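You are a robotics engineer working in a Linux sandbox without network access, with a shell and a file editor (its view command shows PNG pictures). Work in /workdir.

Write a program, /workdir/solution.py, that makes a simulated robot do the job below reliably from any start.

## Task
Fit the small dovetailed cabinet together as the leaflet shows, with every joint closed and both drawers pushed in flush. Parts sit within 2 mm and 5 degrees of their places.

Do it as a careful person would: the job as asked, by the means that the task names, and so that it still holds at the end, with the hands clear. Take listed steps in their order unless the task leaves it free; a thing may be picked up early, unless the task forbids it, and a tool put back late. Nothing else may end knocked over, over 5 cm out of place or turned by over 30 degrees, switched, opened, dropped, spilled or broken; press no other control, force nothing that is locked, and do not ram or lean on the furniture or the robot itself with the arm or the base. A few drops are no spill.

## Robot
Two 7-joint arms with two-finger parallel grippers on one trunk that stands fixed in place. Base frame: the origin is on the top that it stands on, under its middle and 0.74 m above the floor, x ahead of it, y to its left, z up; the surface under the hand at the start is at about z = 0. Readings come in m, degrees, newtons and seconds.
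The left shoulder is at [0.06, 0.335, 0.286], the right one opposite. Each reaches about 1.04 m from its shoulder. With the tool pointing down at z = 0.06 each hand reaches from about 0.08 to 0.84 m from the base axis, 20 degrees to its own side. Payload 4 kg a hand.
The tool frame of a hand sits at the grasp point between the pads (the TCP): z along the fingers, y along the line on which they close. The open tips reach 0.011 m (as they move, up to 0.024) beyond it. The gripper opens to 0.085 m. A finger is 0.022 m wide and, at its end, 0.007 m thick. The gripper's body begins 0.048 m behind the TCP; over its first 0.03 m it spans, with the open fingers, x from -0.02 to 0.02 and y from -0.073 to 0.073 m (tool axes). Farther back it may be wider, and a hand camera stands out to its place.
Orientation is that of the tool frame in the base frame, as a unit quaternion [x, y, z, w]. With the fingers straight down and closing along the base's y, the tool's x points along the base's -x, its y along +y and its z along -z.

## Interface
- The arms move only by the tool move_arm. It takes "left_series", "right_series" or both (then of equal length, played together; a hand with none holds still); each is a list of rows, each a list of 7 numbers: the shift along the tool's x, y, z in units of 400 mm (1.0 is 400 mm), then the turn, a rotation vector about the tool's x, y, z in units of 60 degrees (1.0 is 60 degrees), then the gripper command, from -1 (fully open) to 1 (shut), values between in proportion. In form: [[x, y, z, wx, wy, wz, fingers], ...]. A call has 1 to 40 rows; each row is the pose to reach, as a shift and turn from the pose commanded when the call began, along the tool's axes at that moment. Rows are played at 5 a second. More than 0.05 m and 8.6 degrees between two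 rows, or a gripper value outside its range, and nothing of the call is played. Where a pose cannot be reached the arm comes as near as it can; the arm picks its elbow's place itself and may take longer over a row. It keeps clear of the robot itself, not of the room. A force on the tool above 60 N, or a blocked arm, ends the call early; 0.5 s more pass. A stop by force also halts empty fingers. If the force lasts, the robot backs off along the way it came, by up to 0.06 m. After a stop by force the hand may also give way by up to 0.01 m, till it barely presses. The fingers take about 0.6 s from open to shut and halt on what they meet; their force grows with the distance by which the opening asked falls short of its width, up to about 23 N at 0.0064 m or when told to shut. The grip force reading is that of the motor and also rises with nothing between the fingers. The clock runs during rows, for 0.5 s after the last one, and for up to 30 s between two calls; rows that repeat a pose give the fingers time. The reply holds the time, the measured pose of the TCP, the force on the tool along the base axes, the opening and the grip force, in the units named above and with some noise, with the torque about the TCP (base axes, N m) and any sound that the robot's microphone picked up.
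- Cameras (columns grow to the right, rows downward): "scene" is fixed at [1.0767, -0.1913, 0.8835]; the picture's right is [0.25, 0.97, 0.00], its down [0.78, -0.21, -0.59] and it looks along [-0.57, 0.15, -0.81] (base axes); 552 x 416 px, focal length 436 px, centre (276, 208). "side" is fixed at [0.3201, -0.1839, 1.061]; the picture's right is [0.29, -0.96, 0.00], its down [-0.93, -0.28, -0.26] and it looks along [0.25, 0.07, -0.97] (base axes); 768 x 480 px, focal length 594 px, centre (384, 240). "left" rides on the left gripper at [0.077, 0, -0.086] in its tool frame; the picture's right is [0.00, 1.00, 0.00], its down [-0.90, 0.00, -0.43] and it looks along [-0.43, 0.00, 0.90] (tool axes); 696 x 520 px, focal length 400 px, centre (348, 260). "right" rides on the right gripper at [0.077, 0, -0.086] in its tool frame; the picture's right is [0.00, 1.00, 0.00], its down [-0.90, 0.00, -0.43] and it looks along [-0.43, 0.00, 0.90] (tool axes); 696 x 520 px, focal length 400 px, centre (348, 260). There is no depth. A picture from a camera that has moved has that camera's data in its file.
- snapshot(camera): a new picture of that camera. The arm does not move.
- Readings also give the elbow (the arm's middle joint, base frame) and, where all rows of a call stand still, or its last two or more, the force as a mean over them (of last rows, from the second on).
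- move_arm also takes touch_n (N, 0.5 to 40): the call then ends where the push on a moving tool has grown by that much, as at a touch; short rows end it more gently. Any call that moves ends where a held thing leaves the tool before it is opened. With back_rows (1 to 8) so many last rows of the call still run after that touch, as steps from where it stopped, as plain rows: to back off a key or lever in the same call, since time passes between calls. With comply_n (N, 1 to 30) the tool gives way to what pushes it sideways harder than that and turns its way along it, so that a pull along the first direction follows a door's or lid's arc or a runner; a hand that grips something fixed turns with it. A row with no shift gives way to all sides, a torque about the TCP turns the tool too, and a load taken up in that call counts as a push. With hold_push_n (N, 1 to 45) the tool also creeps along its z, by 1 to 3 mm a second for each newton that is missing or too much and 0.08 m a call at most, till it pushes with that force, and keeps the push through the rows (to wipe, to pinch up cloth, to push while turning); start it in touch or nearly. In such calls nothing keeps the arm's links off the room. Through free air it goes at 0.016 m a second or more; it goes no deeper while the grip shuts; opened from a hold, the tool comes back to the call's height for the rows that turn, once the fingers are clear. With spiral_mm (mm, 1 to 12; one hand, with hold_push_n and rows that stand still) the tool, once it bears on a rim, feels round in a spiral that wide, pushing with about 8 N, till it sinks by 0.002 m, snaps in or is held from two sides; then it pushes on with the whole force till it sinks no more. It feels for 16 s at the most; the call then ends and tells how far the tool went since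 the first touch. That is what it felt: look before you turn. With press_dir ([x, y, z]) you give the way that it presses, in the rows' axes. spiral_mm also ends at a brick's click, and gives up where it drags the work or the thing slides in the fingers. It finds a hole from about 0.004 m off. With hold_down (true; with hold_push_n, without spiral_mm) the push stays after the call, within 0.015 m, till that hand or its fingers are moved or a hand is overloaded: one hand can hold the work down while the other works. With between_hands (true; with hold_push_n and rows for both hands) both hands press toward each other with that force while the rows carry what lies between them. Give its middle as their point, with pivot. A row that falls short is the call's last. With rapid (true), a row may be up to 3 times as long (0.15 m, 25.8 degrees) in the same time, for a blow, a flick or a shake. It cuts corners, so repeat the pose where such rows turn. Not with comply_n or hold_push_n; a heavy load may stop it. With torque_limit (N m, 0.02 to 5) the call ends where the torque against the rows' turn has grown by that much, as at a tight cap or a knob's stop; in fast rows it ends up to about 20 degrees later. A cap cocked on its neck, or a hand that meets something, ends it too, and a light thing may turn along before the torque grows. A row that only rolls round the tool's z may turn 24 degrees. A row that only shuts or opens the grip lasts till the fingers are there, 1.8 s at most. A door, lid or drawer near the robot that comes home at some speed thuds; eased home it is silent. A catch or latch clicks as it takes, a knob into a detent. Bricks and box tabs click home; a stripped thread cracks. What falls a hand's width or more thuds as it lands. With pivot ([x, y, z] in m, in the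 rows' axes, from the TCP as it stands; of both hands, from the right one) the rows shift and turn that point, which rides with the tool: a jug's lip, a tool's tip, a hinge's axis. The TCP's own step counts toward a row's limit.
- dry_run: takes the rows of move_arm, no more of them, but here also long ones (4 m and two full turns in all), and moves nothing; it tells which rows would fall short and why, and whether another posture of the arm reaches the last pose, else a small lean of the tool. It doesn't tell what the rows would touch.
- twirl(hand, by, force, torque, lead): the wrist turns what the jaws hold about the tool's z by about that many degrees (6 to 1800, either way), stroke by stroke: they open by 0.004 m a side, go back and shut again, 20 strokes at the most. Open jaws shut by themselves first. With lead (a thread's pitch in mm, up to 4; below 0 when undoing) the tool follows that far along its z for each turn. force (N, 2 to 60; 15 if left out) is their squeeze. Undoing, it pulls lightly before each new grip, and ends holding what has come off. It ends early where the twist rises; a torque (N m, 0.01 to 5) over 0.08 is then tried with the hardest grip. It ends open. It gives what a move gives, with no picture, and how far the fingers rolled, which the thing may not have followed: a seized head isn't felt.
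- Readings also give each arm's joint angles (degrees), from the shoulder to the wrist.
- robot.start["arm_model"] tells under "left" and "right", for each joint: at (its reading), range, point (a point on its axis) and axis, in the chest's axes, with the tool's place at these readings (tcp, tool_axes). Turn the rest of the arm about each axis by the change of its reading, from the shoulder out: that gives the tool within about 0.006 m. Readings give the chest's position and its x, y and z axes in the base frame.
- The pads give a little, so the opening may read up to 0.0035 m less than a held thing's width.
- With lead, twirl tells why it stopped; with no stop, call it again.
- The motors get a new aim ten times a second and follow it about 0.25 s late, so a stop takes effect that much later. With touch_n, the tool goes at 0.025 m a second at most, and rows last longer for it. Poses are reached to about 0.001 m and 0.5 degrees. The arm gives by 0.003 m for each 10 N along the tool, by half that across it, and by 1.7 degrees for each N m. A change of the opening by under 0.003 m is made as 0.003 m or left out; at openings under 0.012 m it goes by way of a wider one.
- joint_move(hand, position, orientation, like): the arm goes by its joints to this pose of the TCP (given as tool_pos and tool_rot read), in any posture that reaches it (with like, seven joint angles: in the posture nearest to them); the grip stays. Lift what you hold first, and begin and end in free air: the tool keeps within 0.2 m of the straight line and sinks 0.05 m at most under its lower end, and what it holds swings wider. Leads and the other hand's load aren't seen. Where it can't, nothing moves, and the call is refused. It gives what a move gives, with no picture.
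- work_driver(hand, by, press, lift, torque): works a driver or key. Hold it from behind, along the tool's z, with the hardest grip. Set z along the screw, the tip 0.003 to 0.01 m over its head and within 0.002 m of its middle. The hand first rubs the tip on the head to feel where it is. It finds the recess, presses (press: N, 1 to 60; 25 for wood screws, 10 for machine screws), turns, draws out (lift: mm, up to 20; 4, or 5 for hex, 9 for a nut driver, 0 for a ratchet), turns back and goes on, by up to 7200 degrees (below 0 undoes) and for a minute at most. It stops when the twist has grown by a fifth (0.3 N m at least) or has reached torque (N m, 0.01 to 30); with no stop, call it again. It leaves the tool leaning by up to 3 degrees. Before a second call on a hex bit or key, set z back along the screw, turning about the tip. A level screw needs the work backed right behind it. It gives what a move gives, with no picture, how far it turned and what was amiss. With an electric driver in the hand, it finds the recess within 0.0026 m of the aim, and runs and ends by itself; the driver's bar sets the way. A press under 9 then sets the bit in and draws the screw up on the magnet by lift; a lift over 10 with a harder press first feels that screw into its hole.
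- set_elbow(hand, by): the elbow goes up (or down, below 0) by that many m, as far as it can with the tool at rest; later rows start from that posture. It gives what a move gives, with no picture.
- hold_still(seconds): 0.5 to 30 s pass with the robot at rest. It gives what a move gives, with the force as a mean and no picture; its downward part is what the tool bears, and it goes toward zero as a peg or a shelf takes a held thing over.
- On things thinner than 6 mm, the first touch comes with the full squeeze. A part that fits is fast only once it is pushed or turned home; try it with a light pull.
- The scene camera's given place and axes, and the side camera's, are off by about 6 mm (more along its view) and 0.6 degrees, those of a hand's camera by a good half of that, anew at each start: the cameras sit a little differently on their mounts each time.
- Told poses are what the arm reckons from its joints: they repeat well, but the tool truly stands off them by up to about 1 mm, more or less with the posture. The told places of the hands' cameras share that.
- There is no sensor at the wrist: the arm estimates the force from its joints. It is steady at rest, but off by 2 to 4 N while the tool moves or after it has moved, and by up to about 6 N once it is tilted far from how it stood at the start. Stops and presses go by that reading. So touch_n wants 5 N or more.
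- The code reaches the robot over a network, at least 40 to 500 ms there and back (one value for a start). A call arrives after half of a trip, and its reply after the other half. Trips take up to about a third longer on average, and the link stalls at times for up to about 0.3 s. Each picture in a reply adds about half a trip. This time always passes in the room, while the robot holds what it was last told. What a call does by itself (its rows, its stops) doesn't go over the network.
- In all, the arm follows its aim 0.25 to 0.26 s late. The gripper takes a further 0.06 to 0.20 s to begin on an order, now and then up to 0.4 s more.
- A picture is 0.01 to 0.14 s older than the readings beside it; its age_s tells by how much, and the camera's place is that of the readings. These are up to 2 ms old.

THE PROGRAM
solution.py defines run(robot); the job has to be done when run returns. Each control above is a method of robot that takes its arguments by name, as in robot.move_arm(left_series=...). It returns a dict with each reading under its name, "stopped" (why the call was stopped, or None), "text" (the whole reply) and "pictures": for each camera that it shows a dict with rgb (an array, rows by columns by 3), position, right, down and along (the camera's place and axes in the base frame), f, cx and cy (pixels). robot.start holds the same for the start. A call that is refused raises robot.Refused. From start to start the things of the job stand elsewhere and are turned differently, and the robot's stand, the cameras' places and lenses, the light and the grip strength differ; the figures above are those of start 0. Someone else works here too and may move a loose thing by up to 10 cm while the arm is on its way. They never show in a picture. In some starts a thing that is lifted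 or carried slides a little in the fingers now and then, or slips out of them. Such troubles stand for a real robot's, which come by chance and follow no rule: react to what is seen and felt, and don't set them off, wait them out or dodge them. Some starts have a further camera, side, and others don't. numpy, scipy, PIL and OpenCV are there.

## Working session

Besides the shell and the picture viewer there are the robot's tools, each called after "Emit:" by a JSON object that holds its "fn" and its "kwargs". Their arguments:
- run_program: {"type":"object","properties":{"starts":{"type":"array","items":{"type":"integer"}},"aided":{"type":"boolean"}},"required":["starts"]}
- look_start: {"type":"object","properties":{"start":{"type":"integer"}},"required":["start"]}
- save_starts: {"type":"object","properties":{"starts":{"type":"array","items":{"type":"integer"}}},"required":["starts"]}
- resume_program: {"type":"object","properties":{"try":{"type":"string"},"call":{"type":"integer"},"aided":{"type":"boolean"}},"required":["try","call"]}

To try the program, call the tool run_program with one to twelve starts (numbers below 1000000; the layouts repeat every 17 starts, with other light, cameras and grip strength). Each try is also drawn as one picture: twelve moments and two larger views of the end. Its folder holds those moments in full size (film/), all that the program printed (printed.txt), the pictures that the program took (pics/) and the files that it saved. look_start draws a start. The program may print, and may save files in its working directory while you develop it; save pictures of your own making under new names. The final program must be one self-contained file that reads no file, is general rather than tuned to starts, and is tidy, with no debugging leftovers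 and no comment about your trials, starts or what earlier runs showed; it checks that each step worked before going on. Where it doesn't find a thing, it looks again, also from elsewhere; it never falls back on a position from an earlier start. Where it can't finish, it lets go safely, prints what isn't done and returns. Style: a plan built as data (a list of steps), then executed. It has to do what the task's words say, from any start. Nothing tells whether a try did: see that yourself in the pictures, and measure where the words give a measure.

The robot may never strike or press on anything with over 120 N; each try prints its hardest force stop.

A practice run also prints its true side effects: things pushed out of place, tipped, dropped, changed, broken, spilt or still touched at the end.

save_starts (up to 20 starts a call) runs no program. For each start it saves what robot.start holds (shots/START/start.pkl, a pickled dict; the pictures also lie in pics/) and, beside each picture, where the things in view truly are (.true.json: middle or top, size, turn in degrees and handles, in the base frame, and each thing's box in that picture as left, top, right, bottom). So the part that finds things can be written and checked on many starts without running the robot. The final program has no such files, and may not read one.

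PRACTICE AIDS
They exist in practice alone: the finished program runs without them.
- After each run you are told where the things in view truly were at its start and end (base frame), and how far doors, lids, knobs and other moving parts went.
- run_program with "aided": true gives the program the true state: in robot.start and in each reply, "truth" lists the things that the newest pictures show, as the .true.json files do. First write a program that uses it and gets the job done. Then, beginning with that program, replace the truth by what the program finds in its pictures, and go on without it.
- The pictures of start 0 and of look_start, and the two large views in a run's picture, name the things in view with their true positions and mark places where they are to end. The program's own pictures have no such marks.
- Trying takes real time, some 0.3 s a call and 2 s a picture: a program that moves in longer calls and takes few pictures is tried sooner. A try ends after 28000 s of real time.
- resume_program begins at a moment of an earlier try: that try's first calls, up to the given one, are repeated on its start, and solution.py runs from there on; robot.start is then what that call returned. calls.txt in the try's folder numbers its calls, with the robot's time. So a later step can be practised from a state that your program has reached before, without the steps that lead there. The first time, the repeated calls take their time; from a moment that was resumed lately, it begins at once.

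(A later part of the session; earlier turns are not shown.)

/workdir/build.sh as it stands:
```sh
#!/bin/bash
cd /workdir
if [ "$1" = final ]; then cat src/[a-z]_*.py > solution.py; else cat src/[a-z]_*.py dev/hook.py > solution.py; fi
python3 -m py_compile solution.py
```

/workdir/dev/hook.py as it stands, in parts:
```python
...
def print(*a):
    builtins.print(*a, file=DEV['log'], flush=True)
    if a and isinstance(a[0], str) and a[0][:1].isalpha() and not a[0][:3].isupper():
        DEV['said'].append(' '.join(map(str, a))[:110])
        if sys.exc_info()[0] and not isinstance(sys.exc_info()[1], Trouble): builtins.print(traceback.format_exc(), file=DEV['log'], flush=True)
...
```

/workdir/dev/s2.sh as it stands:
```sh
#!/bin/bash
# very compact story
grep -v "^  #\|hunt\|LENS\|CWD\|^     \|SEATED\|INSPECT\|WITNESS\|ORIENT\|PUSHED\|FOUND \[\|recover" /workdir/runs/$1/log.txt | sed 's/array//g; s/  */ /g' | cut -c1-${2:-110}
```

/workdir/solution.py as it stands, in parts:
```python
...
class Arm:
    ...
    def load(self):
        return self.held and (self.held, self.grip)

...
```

Emit:
{"fn": "run_program", "kwargs": {"starts": [162,163,164,165,166,167,423,169,170,171,172,173]}}

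```text
start 162: the program ran to its end; ended at 538 s after 310 calls; force stops 0; side effects: none; picture: runs/031_start162/film.png
truly, at the start (base frame, m): cabinet top middle [0.236, -0.146, 0.005], turned -162.0 degrees; cabinet side middle [0.265, 0.355, 0.036], turned 90.0 degrees; small drawer middle [0.197, -0.012, 0.02], turned -25.0 degrees; cabinet side middle [0.265, 0.245, 0.036], turned -90.0 degrees; small drawer middle [0.461, 0.019, 0.02], turned 80.0 degrees; divider middle [0.265, 0.3, 0.029], turned -90.0 degrees; back panel middle [0.417, 0.3, 0.028], turned -90.0 degrees; cabinet handle middle [0.47, 0.166, 0.015], turned -173.0 degrees; leaflet middle [0.658, 0.045, 0.133], turned -93.0 degrees; cabinet bottom middle [0.345, 0.07, 0.014], turned -90.0 degrees
truly, at the end (base frame, m): cabinet top middle [0.345, 0.071, 0.064], turned -90.0 degrees; cabinet side middle [0.345, 0.135, 0.039], turned 90.0 degrees; small drawer middle [0.333, 0.038, 0.039], turned -90.0 degrees; cabinet side middle [0.345, 0.005, 0.039], turned -90.0 degrees; small drawer middle [0.334, 0.102, 0.039], turned -90.0 degrees; divider middle [0.34, 0.07, 0.039], turned -90.0 degrees; back panel middle [0.367, 0.07, 0.039], turned -90.0 degrees; cabinet handle middle [0.345, 0.071, 0.077], turned -90.0 degrees
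The cabinet is together.

start 163: the program ran to its end; ended at 920 s after 569 calls; force stops 0; side effects: none; picture: runs/031_start163/film.png
truly, at the start (base frame, m): cabinet top middle [0.392, -0.115, 0.005], turned 85.0 degrees; cabinet side middle [0.215, 0.255, 0.036], turned 90.0 degrees; small drawer middle [0.305, -0.245, 0.02], turned 146.0 degrees; cabinet side middle [0.215, 0.145, 0.036], turned -90.0 degrees; small drawer middle [0.183, -0.261, 0.02], turned 114.0 degrees; divider middle [0.215, 0.2, 0.029], turned -90.0 degrees; back panel middle [0.367, 0.2, 0.028], turned -90.0 degrees; cabinet handle middle [0.163, -0.091, 0.015], turned 151.0 degrees; leaflet middle [0.601, -0.054, 0.133], turned -91.0 degrees; cabinet bottom middle [0.295, -0.03, 0.014], turned -90.0 degrees
truly, at the end (base frame, m): cabinet top middle [0.295, -0.031, 0.064], turned -89.0 degrees; cabinet side middle [0.294, 0.035, 0.039], turned 90.0 degrees; small drawer middle [0.284, -0.063, 0.039], turned -89.0 degrees; cabinet side middle [0.296, -0.095, 0.039], turned -89.0 degrees; small drawer middle [0.283, 0.001, 0.039], turned -89.0 degrees; divider middle [0.289, -0.031, 0.039], turned -89.0 degrees; back panel middle [0.317, -0.03, 0.039], turned -89.0 degrees; cabinet handle middle [0.295, -0.031, 0.077], turned 90.0 degrees
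Trouble: the top does not go in.
Trouble: the drawer is not where it was seen.
The cabinet is together.

start 164: the program ran to its end; ended at 730 s after 309 calls; force stops 0; side effects: none; picture: runs/031_start164/film.png
truly, at the start (base frame, m): cabinet top middle [0.343, -0.21, 0.005], turned -169.0 degrees; cabinet side middle [0.215, 0.355, 0.036], turned 90.0 degrees; small drawer middle [0.123, 0.008, 0.02], turned -26.0 degrees; cabinet side middle [0.215, 0.245, 0.036], turned -90.0 degrees; small drawer middle [0.192, -0.099, 0.02], turned -54.0 degrees; divider middle [0.215, 0.3, 0.029], turned -90.0 degrees; back panel middle [0.367, 0.3, 0.028], turned -90.0 degrees; cabinet handle middle [0.427, 0.115, 0.015], turned -56.0 degrees; leaflet middle [0.63, 0.16, 0.133], turned -89.0 degrees; cabinet bottom middle [0.295, 0.07, 0.014], turned -90.0 degrees
truly, at the end (base frame, m): cabinet top middle [0.295, 0.071, 0.064], turned -90.0 degrees; cabinet side middle [0.294, 0.136, 0.039], turned 90.0 degrees; small drawer middle [0.282, 0.103, 0.039], turned -90.0 degrees; cabinet side middle [0.295, 0.005, 0.039], turned -90.0 degrees; small drawer middle [0.283, 0.038, 0.039], turned -90.0 degrees; divider middle [0.289, 0.07, 0.039], turned -90.0 degrees; back panel middle [0.317, 0.071, 0.039], turned -90.0 degrees; cabinet handle middle [0.295, 0.071, 0.077], turned -90.0 degrees
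The cabinet is together.

start 165: the program ran to its end; ended at 623 s after 310 calls; force stops 0; side effects: none; picture: runs/031_start165/film.png
truly, at the start (base frame, m): cabinet top middle [0.648, -0.142, 0.005], turned 14.0 degrees; cabinet side middle [0.295, -0.085, 0.036], turned 180.0 degrees; small drawer middle [0.826, -0.177, 0.02], turned 163.0 degrees; cabinet side middle [0.405, -0.085, 0.036], turned 0.0 degrees; small drawer middle [0.602, 0.135, 0.02], turned -156.0 degrees; divider middle [0.35, -0.085, 0.029], turned 0.0 degrees; back panel middle [0.35, 0.067, 0.028], turned 0.0 degrees; cabinet handle middle [0.582, -0.098, 0.015], turned -6.0 degrees; leaflet middle [0.625, 0.319, 0.133], turned 1.0 degrees; cabinet bottom middle [0.58, -0.005, 0.014], turned 0.0 degrees
truly, at the end (base frame, m): cabinet top middle [0.581, -0.005, 0.064], turned 0.0 degrees; cabinet side middle [0.515, -0.005, 0.039], turned 179.0 degrees; small drawer middle [0.548, -0.018, 0.039], turned 0.0 degrees; cabinet side middle [0.646, -0.005, 0.039], turned 0.0 degrees; small drawer middle [0.613, -0.017, 0.039], turned 0.0 degrees; divider middle [0.58, -0.01, 0.039], turned 0.0 degrees; back panel middle [0.581, 0.017, 0.039], turned 0.0 degrees; cabinet handle middle [0.581, -0.005, 0.077], turned 0.0 degrees
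The cabinet is together.

start 166: the program ran to its end; ended at 691 s after 301 calls; force stops 0; side effects: none; picture: runs/031_start166/film.png
truly, at the start (base frame, m): cabinet top middle [0.131, 0.063, 0.005], turned -75.0 degrees; cabinet side middle [0.215, 0.405, 0.036], turned 90.0 degrees; small drawer middle [0.402, 0.122, 0.02], turned 67.0 degrees; cabinet side middle [0.215, 0.295, 0.036], turned -90.0 degrees; small drawer middle [0.231, -0.208, 0.02], turned 8.0 degrees; divider middle [0.215, 0.35, 0.029], turned -90.0 degrees; back panel middle [0.367, 0.35, 0.028], turned -90.0 degrees; cabinet handle middle [0.268, 0.399, 0.015], turned 96.0 degrees; leaflet middle [0.579, 0.035, 0.133], turned -91.0 degrees; cabinet bottom middle [0.295, 0.12, 0.014], turned -90.0 degrees
truly, at the end (base frame, m): cabinet top middle [0.295, 0.121, 0.064], turned -91.0 degrees; cabinet side middle [0.296, 0.186, 0.039], turned 89.0 degrees; small drawer middle [0.283, 0.089, 0.039], turned -91.0 degrees; cabinet side middle [0.294, 0.056, 0.039], turned -90.0 degrees; small drawer middle [0.283, 0.153, 0.039], turned -91.0 degrees; divider middle [0.29, 0.121, 0.039], turned -90.0 degrees; back panel middle [0.317, 0.12, 0.039], turned -91.0 degrees; cabinet handle middle [0.295, 0.121, 0.077], turned 89.0 degrees
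The cabinet is together.

start 167: the program ran to its end; ended at 634 s after 334 calls; force stops 0; side effects: none; picture: runs/031_start167/film.png
truly, at the start (base frame, m): cabinet top middle [0.118, -0.128, 0.005], turned -119.0 degrees; cabinet side middle [0.165, 0.255, 0.036], turned 90.0 degrees; small drawer middle [0.338, -0.22, 0.02], turned 99.0 degrees; cabinet side middle [0.165, 0.145, 0.036], turned -90.0 degrees; small drawer middle [0.184, -0.267, 0.02], turned -96.0 degrees; divider middle [0.165, 0.2, 0.029], turned -90.0 degrees; back panel middle [0.317, 0.2, 0.028], turned -90.0 degrees; cabinet handle middle [0.087, -0.095, 0.015], turned -113.0 degrees; leaflet middle [0.546, -0.076, 0.133], turned -98.0 degrees; cabinet bottom middle [0.245, -0.03, 0.014], turned -90.0 degrees
truly, at the end (base frame, m): cabinet top middle [0.245, -0.029, 0.064], turned -91.0 degrees; cabinet side middle [0.246, 0.036, 0.039], turned 89.0 degrees; small drawer middle [0.233, 0.003, 0.039], turned -91.0 degrees; cabinet side middle [0.244, -0.095, 0.039], turned -91.0 degrees; small drawer middle [0.233, -0.061, 0.039], turned -91.0 degrees; divider middle [0.24, -0.029, 0.039], turned -91.0 degrees; back panel middle [0.267, -0.03, 0.039], turned -91.0 degrees; cabinet handle middle [0.245, -0.029, 0.077], turned -91.0 degrees
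Trouble: the drawer is not where it was seen.
The cabinet is together.

start 423: the program ran to its end; ended at 598 s after 306 calls; force stops 0; side effects: none; picture: runs/031_start423/film.png
truly, at the start (base frame, m): cabinet top middle [0.341, -0.29, 0.005], turned -176.0 degrees; cabinet side middle [0.165, 0.255, 0.036], turned 90.0 degrees; small drawer middle [0.345, 0.053, 0.02], turned 99.0 degrees; cabinet side middle [0.165, 0.145, 0.036], turned -90.0 degrees; small drawer middle [0.111, 0.049, 0.02], turned 96.0 degrees; divider middle [0.165, 0.2, 0.029], turned -90.0 degrees; back panel middle [0.317, 0.2, 0.028], turned -90.0 degrees; cabinet handle middle [0.394, 0.161, 0.015], turned -85.0 degrees; leaflet middle [0.562, 0.002, 0.133], turned -87.0 degrees; cabinet bottom middle [0.245, -0.03, 0.014], turned -90.0 degrees
truly, at the end (base frame, m): cabinet top middle [0.245, -0.03, 0.064], turned -89.0 degrees; cabinet side middle [0.244, 0.035, 0.039], turned 90.0 degrees; small drawer middle [0.233, -0.061, 0.039], turned -89.0 degrees; cabinet side middle [0.245, -0.095, 0.039], turned -89.0 degrees; small drawer middle [0.232, 0.003, 0.039], turned -90.0 degrees; divider middle [0.239, -0.029, 0.039], turned -89.0 degrees; back panel middle [0.266, -0.03, 0.039], turned -89.0 degrees; cabinet handle middle [0.244, -0.03, 0.077], turned -89.0 degrees
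The cabinet is together.

start 169: the program ran to its end; ended at 645 s after 323 calls; force stops 0; side effects: none; picture: runs/031_start169/film.png
truly, at the start (base frame, m): cabinet top middle [0.319, -0.148, 0.005], turned -1.0 degrees; cabinet side middle [0.265, 0.355, 0.036], turned 90.0 degrees; small drawer middle [0.244, -0.32, 0.02], turned -127.0 degrees; cabinet side middle [0.265, 0.245, 0.036], turned -90.0 degrees; small drawer middle [0.181, -0.22, 0.02], turned -55.0 degrees; divider middle [0.265, 0.3, 0.029], turned -90.0 degrees; back panel middle [0.417, 0.3, 0.028], turned -90.0 degrees; cabinet handle middle [0.43, 0.017, 0.009], turned -53.0 degrees; leaflet middle [0.644, 0.032, 0.133], turned -100.0 degrees; cabinet bottom middle [0.345, 0.07, 0.014], turned -90.0 degrees
truly, at the end (base frame, m): cabinet top middle [0.344, 0.071, 0.064], turned -90.0 degrees; cabinet side middle [0.344, 0.136, 0.039], turned 90.0 degrees; small drawer middle [0.244, -0.32, 0.02], turned -127.0 degrees; cabinet side middle [0.345, 0.006, 0.039], turned -90.0 degrees; small drawer middle [0.181, -0.22, 0.02], turned -55.0 degrees; divider middle [0.339, 0.071, 0.039], turned -90.0 degrees; back panel middle [0.366, 0.071, 0.039], turned -90.0 degrees; cabinet handle middle [0.43, 0.017, 0.009], turned -53.0 degrees
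Trouble: the handle is not where it was seen.
Trouble: no hand can take the handle to its place.
Trouble: no hand can take the handle to its place.
Trouble: no hand can take the handle to its place.
Trouble: no hand can take the handle to its place.
Trouble: no hand can take the handle to its place.
Trouble: no hand can take the handle to its place.
Trouble: no hand can take the handle to its place.
Not done: fit the handle; set the right drawer in; push the right drawer flush; set the left drawer in; push the left drawer flush; look the cabinet over; square the cabinet in the jig; take the hands away.

start 170: the program ran to its end; ended at 755 s after 362 calls; force stops 0; side effects: none; picture: runs/031_start170/film.png
truly, at the start (base frame, m): cabinet top middle [0.632, 0.143, 0.005], turned 161.0 degrees; cabinet side middle [0.245, -0.035, 0.036], turned 180.0 degrees; small drawer middle [0.639, -0.089, 0.02], turned 141.0 degrees; cabinet side middle [0.355, -0.035, 0.036], turned 0.0 degrees; small drawer middle [0.809, -0.163, 0.02], turned 99.0 degrees; divider middle [0.3, -0.035, 0.029], turned 0.0 degrees; back panel middle [0.3, 0.117, 0.028], turned 0.0 degrees; cabinet handle middle [0.198, 0.071, 0.015], turned -100.0 degrees; leaflet middle [0.58, 0.358, 0.133], turned 3.0 degrees; cabinet bottom middle [0.53, 0.045, 0.014], turned 0.0 degrees
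truly, at the end (base frame, m): cabinet top middle [0.531, 0.044, 0.064], turned 0.0 degrees; cabinet side middle [0.465, 0.045, 0.039], turned 180.0 degrees; small drawer middle [0.563, 0.033, 0.039], turned -1.0 degrees; cabinet side middle [0.596, 0.044, 0.039], turned 0.0 degrees; small drawer middle [0.499, 0.032, 0.039], turned 0.0 degrees; divider middle [0.531, 0.039, 0.039], turned 0.0 degrees; back panel middle [0.531, 0.066, 0.039], turned 0.0 degrees; cabinet handle middle [0.531, 0.045, 0.077], turned 0.0 degrees
Trouble: the top is not where it was seen.
The cabinet is together.

start 171: the program ran to its end; ended at 708 s after 321 calls; force stops 0; side effects: none; picture: runs/031_start171/film.png
truly, at the start (base frame, m): cabinet top middle [0.015, -0.149, 0.005], turned -123.0 degrees; cabinet side middle [0.115, 0.255, 0.036], turned 90.0 degrees; small drawer middle [0.384, -0.295, 0.02], turned 138.0 degrees; cabinet side middle [0.115, 0.145, 0.036], turned -90.0 degrees; small drawer middle [0.186, -0.167, 0.02], turned 70.0 degrees; divider middle [0.115, 0.2, 0.029], turned -90.0 degrees; back panel middle [0.267, 0.2, 0.028], turned -90.0 degrees; cabinet handle middle [0.222, 0.09, 0.015], turned -165.0 degrees; leaflet middle [0.499, 0.002, 0.133], turned -97.0 degrees; cabinet bottom middle [0.195, -0.03, 0.014], turned -90.0 degrees
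truly, at the end (base frame, m): cabinet top middle [0.195, -0.03, 0.064], turned -90.0 degrees; cabinet side middle [0.195, 0.035, 0.039], turned 90.0 degrees; small drawer middle [0.184, 0.001, 0.039], turned -90.0 degrees; cabinet side middle [0.195, -0.095, 0.039], turned -90.0 degrees; small drawer middle [0.184, -0.062, 0.039], turned -90.0 degrees; divider middle [0.19, -0.03, 0.039], turned -90.0 degrees; back panel middle [0.217, -0.03, 0.039], turned -90.0 degrees; cabinet handle middle [0.195, -0.03, 0.077], turned 90.0 degrees
Trouble: the left hand met something: it falls short.
The cabinet is together.

start 172: the program ran to its end; ended at 594 s after 309 calls; force stops 0; side effects: none; picture: runs/031_start172/film.png
truly, at the start (base frame, m): cabinet top middle [0.387, -0.19, 0.005], turned 30.0 degrees; cabinet side middle [0.215, 0.255, 0.036], turned 90.0 degrees; small drawer middle [0.171, -0.126, 0.02], turned -110.0 degrees; cabinet side middle [0.215, 0.145, 0.036], turned -90.0 degrees; small drawer middle [0.457, -0.307, 0.02], turned -17.0 degrees; divider middle [0.215, 0.2, 0.029], turned -90.0 degrees; back panel middle [0.367, 0.2, 0.028], turned -90.0 degrees; cabinet handle middle [0.276, 0.333, 0.015], turned -65.0 degrees; leaflet middle [0.607, -0.152, 0.133], turned -90.0 degrees; cabinet bottom middle [0.295, -0.03, 0.014], turned -90.0 degrees
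truly, at the end (base frame, m): cabinet top middle [0.295, -0.03, 0.064], turned -90.0 degrees; cabinet side middle [0.295, 0.036, 0.039], turned 90.0 degrees; small drawer middle [0.283, 0.003, 0.039], turned -90.0 degrees; cabinet side middle [0.296, -0.095, 0.039], turned -90.0 degrees; small drawer middle [0.284, -0.062, 0.039], turned -90.0 degrees; divider middle [0.29, -0.03, 0.039], turned -90.0 degrees; back panel middle [0.317, -0.03, 0.039], turned -90.0 degrees; cabinet handle middle [0.296, -0.03, 0.077], turned -90.0 degrees
The cabinet is together.

start 173: the program ran to its end; ended at 646 s after 310 calls; force stops 0; side effects: none; picture: runs/031_start173/film.png
truly, at the start (base frame, m): cabinet top middle [0.074, -0.19, 0.005], turned 118.0 degrees; cabinet side middle [0.215, 0.255, 0.036], turned 90.0 degrees; small drawer middle [0.17, 0.007, 0.02], turned -40.0 degrees; cabinet side middle [0.215, 0.145, 0.036], turned -90.0 degrees; small drawer middle [0.389, 0.055, 0.02], turned -146.0 degrees; divider middle [0.215, 0.2, 0.029], turned -90.0 degrees; back panel middle [0.367, 0.2, 0.028], turned -90.0 degrees; cabinet handle middle [0.151, 0.171, 0.015], turned -68.0 degrees; leaflet middle [0.612, 0.007, 0.133], turned -85.0 degrees; cabinet bottom middle [0.295, -0.03, 0.014], turned -90.0 degrees
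truly, at the end (base frame, m): cabinet top middle [0.295, -0.031, 0.064], turned -90.0 degrees; cabinet side middle [0.295, 0.035, 0.039], turned 90.0 degrees; small drawer middle [0.282, 0.002, 0.039], turned -91.0 degrees; cabinet side middle [0.295, -0.095, 0.039], turned -90.0 degrees; small drawer middle [0.283, -0.063, 0.039], turned -90.0 degrees; divider middle [0.289, -0.03, 0.039], turned -90.0 degrees; back panel middle [0.317, -0.03, 0.039], turned -90.0 degrees; cabinet handle middle [0.295, -0.031, 0.077], turned -90.0 degrees
The cabinet is together.
```

View /workdir/runs/031_start169/film.png

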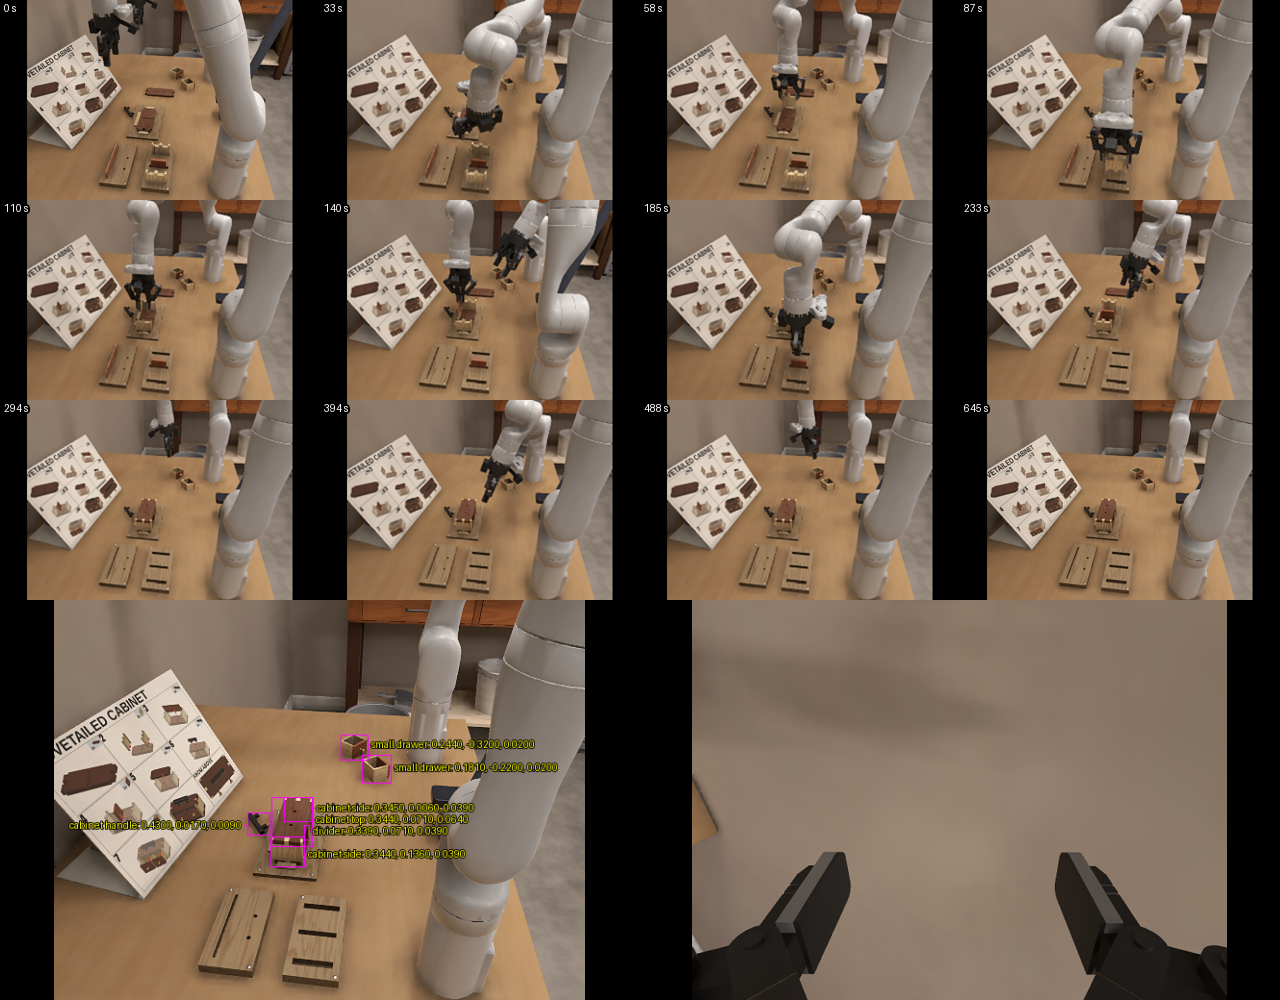

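```bash
cd /workdir; ls runs/031_start169 runs/031_start169/pics | head -20; ls runs/031_start169/pics | tail -30; tail -60 runs/031_start169/calls.txt | cut -c1-150; cat dev/off.py; cat dev/f1.py
```

```text
runs/031_start169:
calls.txt
film
film.png
pics
printed.txt
solution.py

runs/031_start169/pics:
000_left.json
000_left.png
000_right.json
000_right.png
000_scene.json
000_scene.png
000_side.json
000_side.png
007_right.json
007_right.png
011_right.json
304_right.json
304_right.png
309_right.json
309_right.png
313_right.json
313_right.png
318_right.json
318_right.png
322_right.json
322_right.png
327_right.json
327_right.png
331_right.json
331_right.png
336_right.json
336_right.png
340_right.json
340_right.png
345_right.json
345_right.png
349_right.json
349_right.png
354_right.json
354_right.png
358_right.json
358_right.png
363_right.json
363_right.png
367_right.json
367_right.png
264 496.2 s joint_move
265 500.2 s joint_move
266 501.2 s move_arm
267 501.3 s snapshot
268 502.4 s move_arm
269 505.4 s joint_move
270 506.4 s move_arm
271 506.5 s snapshot
272 526.5 s move_arm
273 531.0 s joint_move
274 531.9 s move_arm
275 532.0 s snapshot
276 533.4 s move_arm
277 535.4 s joint_move
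278 536.3 s move_arm
279 536.4 s snapshot
280 537.8 s move_arm
281 542.0 s joint_move
282 546.0 s joint_move
283 547.0 s move_arm
284 547.0 s snapshot
285 548.2 s move_arm
286 551.3 s joint_move
287 552.3 s move_arm
288 552.3 s snapshot
289 570.0 s move_arm
290 574.4 s joint_move
291 575.4 s move_arm
292 575.6 s snapshot
293 576.9 s move_arm
294 578.9 s joint_move
295 579.8 s move_arm
296 579.9 s snapshot
297 581.2 s move_arm
298 585.4 s joint_move
299 589.4 s joint_move
300 590.4 s move_arm
301 590.4 s snapshot
302 591.6 s move_arm
303 594.7 s joint_move
304 595.6 s move_arm
305 595.7 s snapshot
306 613.3 s move_arm
307 617.7 s joint_move
308 618.6 s move_arm
309 618.7 s snapshot
310 620.0 s move_arm
311 622.0 s joint_move
312 622.9 s move_arm
313 623.0 s snapshot
314 624.3 s move_arm
315 628.5 s joint_move
316 632.5 s joint_move
317 633.5 s move_arm
318 633.5 s snapshot
319 634.8 s move_arm
320 637.8 s joint_move
321 638.8 s move_arm
322 638.9 s snapshot
323 645.0 s joint_move
import sys,glob,pickle,time,os
for f in sorted(glob.glob('/workdir/src/[a-z]_*.py')): exec(compile(open(f).read(),f,'exec'))
np.set_printoptions(suppress=True,precision=2,linewidth=220)
def mkview(d,rgb,lens):
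    T=d['told']; v=View(dict(right=T[:3,0],down=T[:3,1],along=T[:3,2],position=T[:3,3]/1000,f=d['focal'],cx=d['middle'][0]+.5,cy=d['middle'][1]+.5,rgb=rgb),(T@inv(CAMERA))[:3,3],lens); v.range=np.where(d['free'],np.inf,0).astype(np.float32)
    if 'range' in d: v.range=np.where(d['free'],np.inf,4.*np.frombuffer(__import__('zlib').decompress(d['range']),np.uint8).reshape(v.range.shape))
    return v
def survey(path):
    out,th=pickle.load(open(path,'rb')); L={'left':Lens(),'right':Lens()}
    return [mkview(d,rgb,L[n]) for n,d,rgb in out],[Thing(k,p) for k,p in th],L
def draw(v,things,scale=1,allthings=None):
    im=cv2.resize((v.rgb[:,:,::-1]*255*np.where(v.free,1,.6)[...,None]).astype(np.uint8),None,fx=scale,fy=scale,interpolation=cv2.INTER_CUBIC)
    for t in things:
        if t.pose is None: continue
        i=v.edges_in_sight(t,allthings or [x for x in things if x.pose is not None])
        for u in v.outline(t,i)[1][::(2 if scale<2 else 1)]: cv2.circle(im,tuple(np.round(((u+.5)*scale-.5)*16).astype(int).tolist()),8,(0,255,0),-1,cv2.LINE_8,4)
    return im
def grid(ims,cols):
    h=max(i.shape[0] for i in ims); w=max(i.shape[1] for i in ims); ims=[cv2.copyMakeBorder(i,0,h-i.shape[0],0,w-i.shape[1],0) for i in ims]
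    ims+=[ims[0]*0]*(-len(ims)%cols); return np.vstack([np.hstack(ims[i:i+cols]) for i in range(0,len(ims),cols)])
class Run:
        s.path=path if path.startswith('/') else glob.glob('/workdir/runs/'+path)[0]; s.d=pickle.load(open(s.path+'/views.pkl','rb'))
        s.files=[f for f in sorted(glob.glob(s.path+'/pics/*.png'),key=lambda f:int(os.path.basename(f).split('_')[0])) if not os.path.basename(f).startswith('000_')]
        import json
        s.pos=[1000*np.array(json.load(open(f[:-3]+'json'))['position']) for f in s.files]
    def mount(s,arm):
        f=s.path+'/mount_'+arm+'.npy'
        if not os.path.exists(f):
            L=Lens(); import json
            j=json.load(open(s.path+'/pics/000_%s.json'%arm)); j['rgb']=cv2.imread(s.path+'/pics/000_%s.png'%arm)[:,:,::-1]; L.learn(View(j,L))
            for i in [i for i,d in enumerate(s.d) if d['arm']==arm][:3]:
                d=dict(s.d[i],free=np.ones((520,696),bool)); d.pop('range',0); L.learn(mkview(d,cv2.imread(s.file(i))[:,:,::-1],L))
            np.save(f,L.mount)
        return np.load(f)
    def file(s,i):
        d=s.d[i]; c=[k for k,f in enumerate(s.files) if f.endswith(d['arm']+'.png')]
        own=[k for k in range(len(s.d)) if s.d[k]['arm']==d['arm']]
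        if len(c)==len(own): return s.files[c[own.index(i)]]
        return s.files[min(c,key=lambda k:norm(s.pos[k]-d['told'][:3,3]))]
    def view(s,i,when='after'):
        i%=len(s.d)
        d=dict(s.d[i]); rgb=cv2.imread(s.file(i))[:,:,::-1]; L=Lens(); L.mount,L.table_colour=s.mount(d['arm']) if 'bleed' in d else d['mount'],d['table']
        d['free']=np.unpackbits(d['free'])[:rgb.shape[0]*rgb.shape[1]].reshape(rgb.shape[:2])
        return mkview(d,rgb,L),[Thing(t[0],t[1].copy()) for t in d[when]]
def crop(v,im,point,size,scale):
    u=(v.project(np.array([point],float))[0][0]*scale).astype(int); w,h=size
    x=int(np.clip(u[0]-w//2,0,im.shape[1]-w)); y=int(np.clip(u[1]-h//2,0,im.shape[0]-h)); return im[y:y+h,x:x+w]
exec(open('/workdir/dev/fake.py').read())
G=globals(); P=print
def sim(n,groups=None,verbose=False):
    robot=stub(n,groups); t0=time.time(); out=[]
    def measure(c,v,t,least=0): t.doubtful=False; return True
    Cell.measure=measure; Lens.learn=lambda l,v:None; Arm.follow=lambda a,*v:None; Cell.align=lambda c,v,o:v
    def mc(view,at,mouth,scenery):
        if unit(view.pose[:3,3]-at[:3,3])@at[:3,2]<.45: return None
        for t in scenery:
            for m in MOUTHS.get(t.kind,()):
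                if max(gap(t.pose@m.frame,at))<1: return .4
        return 0.
    G['mouth_contrast']=mc
    def seize(j,p,twin):
        out.append('%s:%s%d%s'%(p.part.kind[:4],p.arm.name[0],p.cost,'')); f=p.arm.fingers
        p.arm.fingers=lambda o:(robot.width.__setitem__(p.arm.name,p.grasp.width*(o==0)),f(o))
        try: _seize(j,p,twin)
        finally: del p.arm.fingers
    Job.seize=seize
    Job.put_down=lambda j,a,s:(out.append('PUT'),_put(j,a,s))
    Job.hand_over=lambda j,*a:(out.append('HAND'),_hand(j,*a))[1]
    Job.draw=lambda j,s:(out.append('RAKE:%s%d %s'%(s.arm.name[0],s.cost,s.way[-1][:3,3].round())),_draw(j,s))
    Job.witness=lambda j,a,p:(r:=_wit(j,a,p),out.append('W' if r else 'NOWIT'))[0]
    def pr(*a):
        if a[0][:3] in ('Tro','Not'): out.append(a[0])
        if sys.exc_info()[0] and not isinstance(sys.exc_info()[1],Trouble): out.append(traceback.format_exc()[-500:])
    G['print']=pr
    try: run(robot)
    except Exception: out.append(traceback.format_exc()[-600:])
    del G['print']; print(n,' '.join(out),robot.calls,'%.0fs'%(time.time()-t0),robot.notes,flush=True)
_wit=Job.witness
_seize,_draw,_put,_hand=Job.seize,Job.draw,Job.put_down,Job.hand_over
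if __name__=='__main__':
    for n in map(int,sys.argv[1:]): sim(n)
```

```bash
cd /workdir; cp solution.py dev/final_031.py; cp -r src dev/src_031; ./build.sh; python3 - <<'EOF'
import cv2,numpy as np,json,glob
ims=[]
for n in (349,354,358,363):
    f='/workdir/runs/031_start169/pics/%d_right'%n
    j=json.load(open(f+'.json')); im=cv2.imread(f+'.png')
    p=np.array([.43,.017,.009])-j['position']; u=j['cx']+j['f']*(p@j['right'])/(p@j['along']); v=j['cy']+j['f']*(p@j['down'])/(p@j['along'])
    M=np.float32([[3,0,240-3*u],[0,3,240-3*v]]); ims.append(cv2.warpAffine(im,M,(480,480),flags=cv2.INTER_CUBIC))
cv2.imwrite('/workdir/pics/v.png',np.vstack([np.hstack(ims[:2]),np.hstack(ims[2:])]))
EOF
```

```text
(no output)
```

View /workdir/pics/v.png

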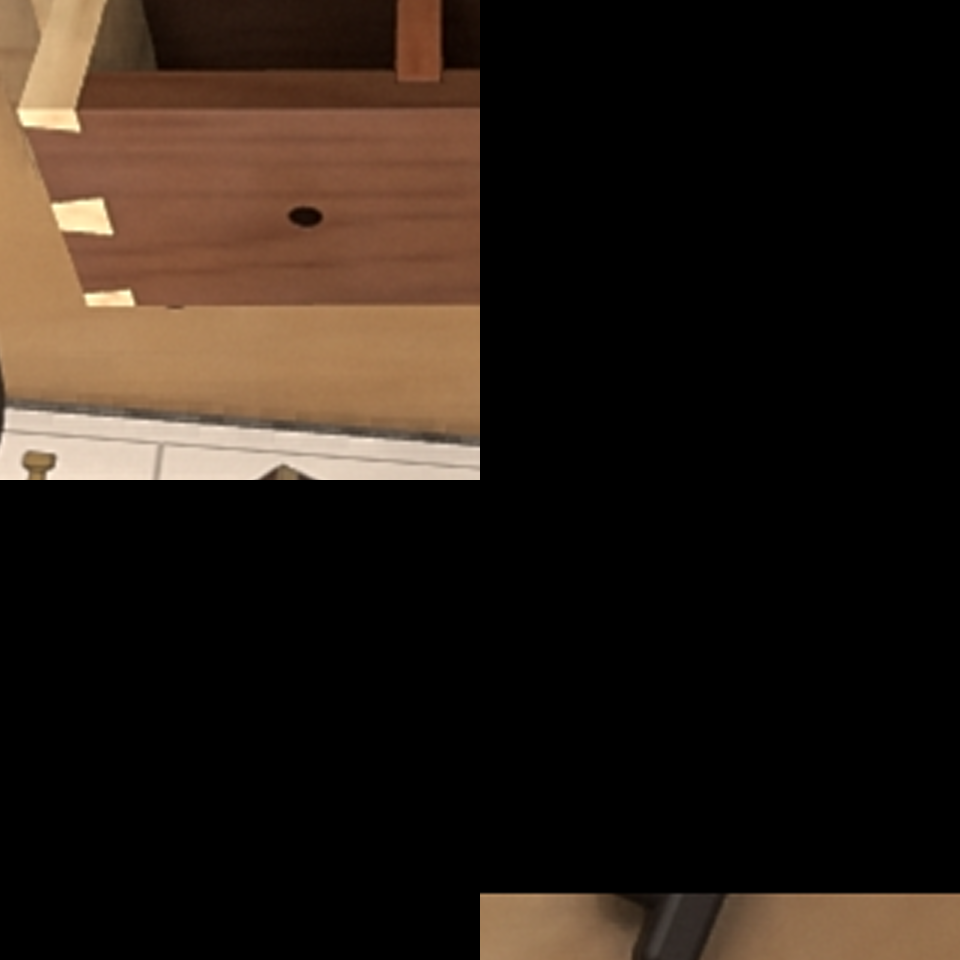

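Emit:
{"fn": "run_program", "kwargs": {"starts": [169,163], "aided": true}}

```text
start 169: the program ran to its end; ended at 637 s after 353 calls; force stops 0; side effects: none; picture: runs/032_start169/film.png
truly, at the start (base frame, m): cabinet top middle [0.319, -0.148, 0.005], turned -1.0 degrees; cabinet side middle [0.265, 0.355, 0.036], turned 90.0 degrees; small drawer middle [0.244, -0.32, 0.02], turned -127.0 degrees; cabinet side middle [0.265, 0.245, 0.036], turned -90.0 degrees; small drawer middle [0.181, -0.22, 0.02], turned -55.0 degrees; divider middle [0.265, 0.3, 0.029], turned -90.0 degrees; back panel middle [0.417, 0.3, 0.028], turned -90.0 degrees; cabinet handle middle [0.43, 0.017, 0.009], turned -53.0 degrees; leaflet middle [0.644, 0.032, 0.133], turned -100.0 degrees; cabinet bottom middle [0.345, 0.07, 0.014], turned -90.0 degrees
truly, at the end (base frame, m): cabinet top middle [0.344, 0.07, 0.064], turned -89.0 degrees; cabinet side middle [0.343, 0.135, 0.039], turned 90.0 degrees; small drawer middle [0.333, 0.038, 0.039], turned -89.0 degrees; cabinet side middle [0.344, 0.005, 0.039], turned -89.0 degrees; small drawer middle [0.331, 0.101, 0.039], turned -89.0 degrees; divider middle [0.338, 0.07, 0.039], turned -89.0 degrees; back panel middle [0.365, 0.07, 0.039], turned -89.0 degrees; cabinet handle middle [0.343, 0.07, 0.077], turned 91.0 degrees
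real 761 cpu 113 ['Trouble: the fingers have no room at the handle.', 'The cabinet is together.']

start 163: the program ran to its end; ended at 926 s after 571 calls; force stops 0; side effects: none; picture: runs/032_start163/film.png
truly, at the start (base frame, m): cabinet top middle [0.392, -0.115, 0.005], turned 85.0 degrees; cabinet side middle [0.215, 0.255, 0.036], turned 90.0 degrees; small drawer middle [0.305, -0.245, 0.02], turned 146.0 degrees; cabinet side middle [0.215, 0.145, 0.036], turned -90.0 degrees; small drawer middle [0.183, -0.261, 0.02], turned 114.0 degrees; divider middle [0.215, 0.2, 0.029], turned -90.0 degrees; back panel middle [0.367, 0.2, 0.028], turned -90.0 degrees; cabinet handle middle [0.163, -0.091, 0.015], turned 151.0 degrees; leaflet middle [0.601, -0.054, 0.133], turned -91.0 degrees; cabinet bottom middle [0.295, -0.03, 0.014], turned -90.0 degrees
truly, at the end (base frame, m): cabinet top middle [0.295, -0.03, 0.064], turned -89.0 degrees; cabinet side middle [0.294, 0.036, 0.039], turned 90.0 degrees; small drawer middle [0.284, -0.061, 0.039], turned -89.0 degrees; cabinet side middle [0.296, -0.095, 0.039], turned -89.0 degrees; small drawer middle [0.283, 0.003, 0.039], turned -90.0 degrees; divider middle [0.29, -0.029, 0.039], turned -89.0 degrees; back panel middle [0.317, -0.029, 0.039], turned -89.0 degrees; cabinet handle middle [0.295, -0.029, 0.077], turned 91.0 degrees
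real 1297 cpu 173 ['Trouble: the top does not go in.', 'Trouble: the handle slipped out of the right hand.', 'Trouble: the drawer slipped out of the left hand.', 'The cabinet is together.']
```

```bash
cd /workdir; ls runs/031_start169/pics | grep png | tr '\n' ' '; sed -n '/^1[5-9][0-9] \|^20[0-9] /p' runs/031_start169/calls.txt | awk '{printf "%s:%s ",$1,substr($4,1,1)}'; python3 - <<'EOF'
import cv2,numpy as np,json,glob,os
fs=sorted(glob.glob('/workdir/runs/031_start169/pics/*.png'),key=lambda f:int(os.path.basename(f).split('_')[0]))
for f in fs[-40:]:
    j=json.load(open(f[:-3]+'json')); p=np.array(j['position']); a=np.array(j['along']); print(os.path.basename(f),(1000*p).round(),(1000*(p-a*(p[2]-.01)/a[2])).round())
EOF
dev/s2.sh 032_start169 160 | tail -22; grep -n "measure handle" runs/032_start169/log.txt
```

```text
000_left.png 000_right.png 000_scene.png 000_side.png 007_right.png 011_right.png 016_right.png 021_right.png 027_right.png 030_right.png 037_right.png 038_right.png 041_right.png 045_right.png 047_right.png 053_right.png 057_right.png 061_right.png 067_right.png 068_right.png 072_right.png 075_right.png 078_right.png 084_right.png 088_right.png 092_right.png 105_left.png 107_right.png 108_left.png 111_right.png 112_left.png 116_right.png 117_left.png 119_right.png 120_left.png 123_right.png 124_left.png 129_right.png 137_right.png 140_right.png 149_left.png 151_right.png 152_left.png 156_right.png 157_left.png 160_right.png 161_left.png 167_right.png 172_right.png 178_right.png 182_right.png 185_right.png 191_right.png 192_right.png 195_right.png 198_right.png 200_right.png 203_right.png 205_right.png 211_right.png 214_right.png 218_right.png 223_right.png 227_right.png 233_right.png 238_right.png 243_right.png 247_right.png 253_right.png 257_right.png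 262_right.png 266_right.png 271_right.png 276_right.png 281_right.png 285_right.png 290_right.png 295_right.png 299_right.png 304_right.png 309_right.png 313_right.png 318_right.png 322_right.png 327_right.png 331_right.png 336_right.png 340_right.png 345_right.png 349_right.png 354_right.png 358_right.png 363_right.png 367_right.png 150:m 151:j 152:s 153:m 154:m 155:s 156:m 157:m 158:j 159:j 160:s 161:s 162:m 163:m 164:s 165:m 166:m 167:s 168:m 169:s 170:m 171:m 172:s 173:m 174:s 175:m 176:m 177:m 178:m 179:s 180:m 181:j 182:s 183:m 184:j 185:m 186:s 187:m 188:j 189:m 190:s 191:m 192:j 193:m 194:s 195:m 196:j 197:j 198:m 199:s 200:m 201:j 202:m 203:s 204:m 205:j 206:m 207:s 208:m 209:j 195_right.png [344. 148. 181.] [345.  66.  10.]
198_right.png [344. 148. 175.] [345.  69.  10.]
200_right.png [344. 147. 182.] [345.  66.  10.]
203_right.png [344. 147. 174.] [345.  69.  10.]
205_right.png [344. 147. 169.] [344.  72.  10.]
211_right.png [344. 147. 234.] [344.  41.  10.]
214_right.png [495.  66. 181.] [430.  18.  10.]
218_right.png [ 377. -322.  218.] [ 236. -321.   10.]
223_right.png [ 297. -153.  220.] [ 175. -223.   10.]
227_right.png [512.  66. 236.] [433.  20.  10.]
233_right.png [376.  89. 236.] [435.  19.  10.]
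238_right.png [165.  70. 210.] [364.  68.  10.]
243_right.png [ 359. -253.  219.] [ 237. -323.   10.]
247_right.png [ 297. -153.  219.] [ 175. -224.   10.]
253_right.png [479. -47. 259.] [566. -98.  10.]
257_right.png [165.  70. 210.] [364.  70.  10.]
262_right.png [ 359. -254.  219.] [ 238. -324.   10.]
266_right.png [ 297. -153.  219.] [ 176. -223.   10.]
271_right.png [479. -48. 259.] [565. -99.  10.]
276_right.png [165.  70. 210.] [364.  68.  10.]
281_right.png [ 360. -254.  218.] [ 238. -323.   10.]
285_right.png [ 298. -153.  218.] [ 176. -222.   10.]
290_right.png [479. -47. 259.] [565. -98.  10.]
295_right.png [165.  70. 209.] [364.  69.  10.]
299_right.png [ 359. -253.  219.] [ 238. -324.   10.]
304_right.png [ 297. -152.  218.] [ 175. -223.   10.]
309_right.png [478. -47. 259.] [566. -99.  10.]
313_right.png [165.  70. 210.] [364.  69.  10.]
318_right.png [ 359. -253.  218.] [ 238. -324.   10.]
322_right.png [ 297. -152.  219.] [ 176. -223.   10.]
327_right.png [479. -46. 260.] [565. -98.  10.]
331_right.png [165.  69. 209.] [364.  69.  10.]
336_right.png [ 359. -253.  219.] [ 238. -324.   10.]
340_right.png [ 297. -153.  219.] [ 175. -224.   10.]
345_right.png [478. -47. 259.] [566. -97.  10.]
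349_right.png [165.  70. 210.] [364.  70.  10.]
354_right.png [ 359. -253.  218.] [ 238. -324.   10.]
358_right.png [ 297. -153.  219.] [ 176. -224.   10.]
363_right.png [479. -46. 259.] [565. -98.  10.]
367_right.png [165.  69. 209.] [363.  69.  10.]
===== fit ('divider',)
PICK divider right cost 28 w 8 open 28 lean 0 grip [ 0. -0. 25.] at [265. 299. 29.] 
===== inspect 
===== fit ('top',)
PICK top right cost 50 w 60 open 80 lean 10 grip [-6. 0. 18.] at [ 318. -148. 5.] 
===== fit ('handle',)
PICK handle left cost 133 w 72 open 85 lean 40 grip [ 1. -0. 20.] at [430. 17. 7.] 
Trouble: the fingers have no room at the handle.
===== fit ('handle',)
PICK handle left cost 50 w 72 open 85 lean 9 grip [13. 0. 12.] at [429. 17. 8.] DETOUR
PUTDOWN left [ 420. -120. 6. 29.58 110.4 110.4 ]
PICK handle left cost 96 w 72 open 85 lean 60 grip [-6. -0. 20.] at [ 421. -121. 6.] 
===== fit ('drawer',)
PICK drawer left cost 67 w 55 open 75 lean 0 grip [-8. -0. 25.] at [ 244. -320. 20.] 
===== push ('drawer',)
===== fit ('drawer',)
PICK drawer left cost 70 w 55 open 75 lean 10 grip [-19. -0. 24.] at [ 181. -220. 20.] 
===== push ('drawer',)
===== inspect 
===== square 
===== withdraw 
The cabinet is together.
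302:     measure handle [429.52  17.3    9.43  51.88 105.16  87.87] grade 0.80 True
320:     measure handle [428.56  17.19   7.76  56.24 105.44  88.03] grade 0.81 True
339:     measure handle [429.43  17.25  10.24  54.34 108.71  84.81] grade 0.72 True
343:     measure handle [429.57  17.25   9.85  54.42 108.53  84.77] grade 0.65 True
360:     measure handle [ 420.92 -120.98    6.24   29.43  110.53  110.5 ] grade 0.67 True
366:     measure handle [ 421.33 -120.88    5.94   29.39  110.53  110.54] grade 0.79 True
370:     measure handle [ 421.76 -120.72    6.09   29.39  110.54  110.56] grade 0.70 True
```

```bash
cd /workdir; python3 - <<'EOF'
import cv2,numpy as np,json,glob
ims=[cv2.imread('/workdir/runs/031_start169/pics/%d_right.png'%n) for n in (214,227,233,253)]
cv2.imwrite('/workdir/pics/v.png',np.vstack([np.hstack(ims[:2]),np.hstack(ims[2:])]))
EOF
```

```text
(no output)
```

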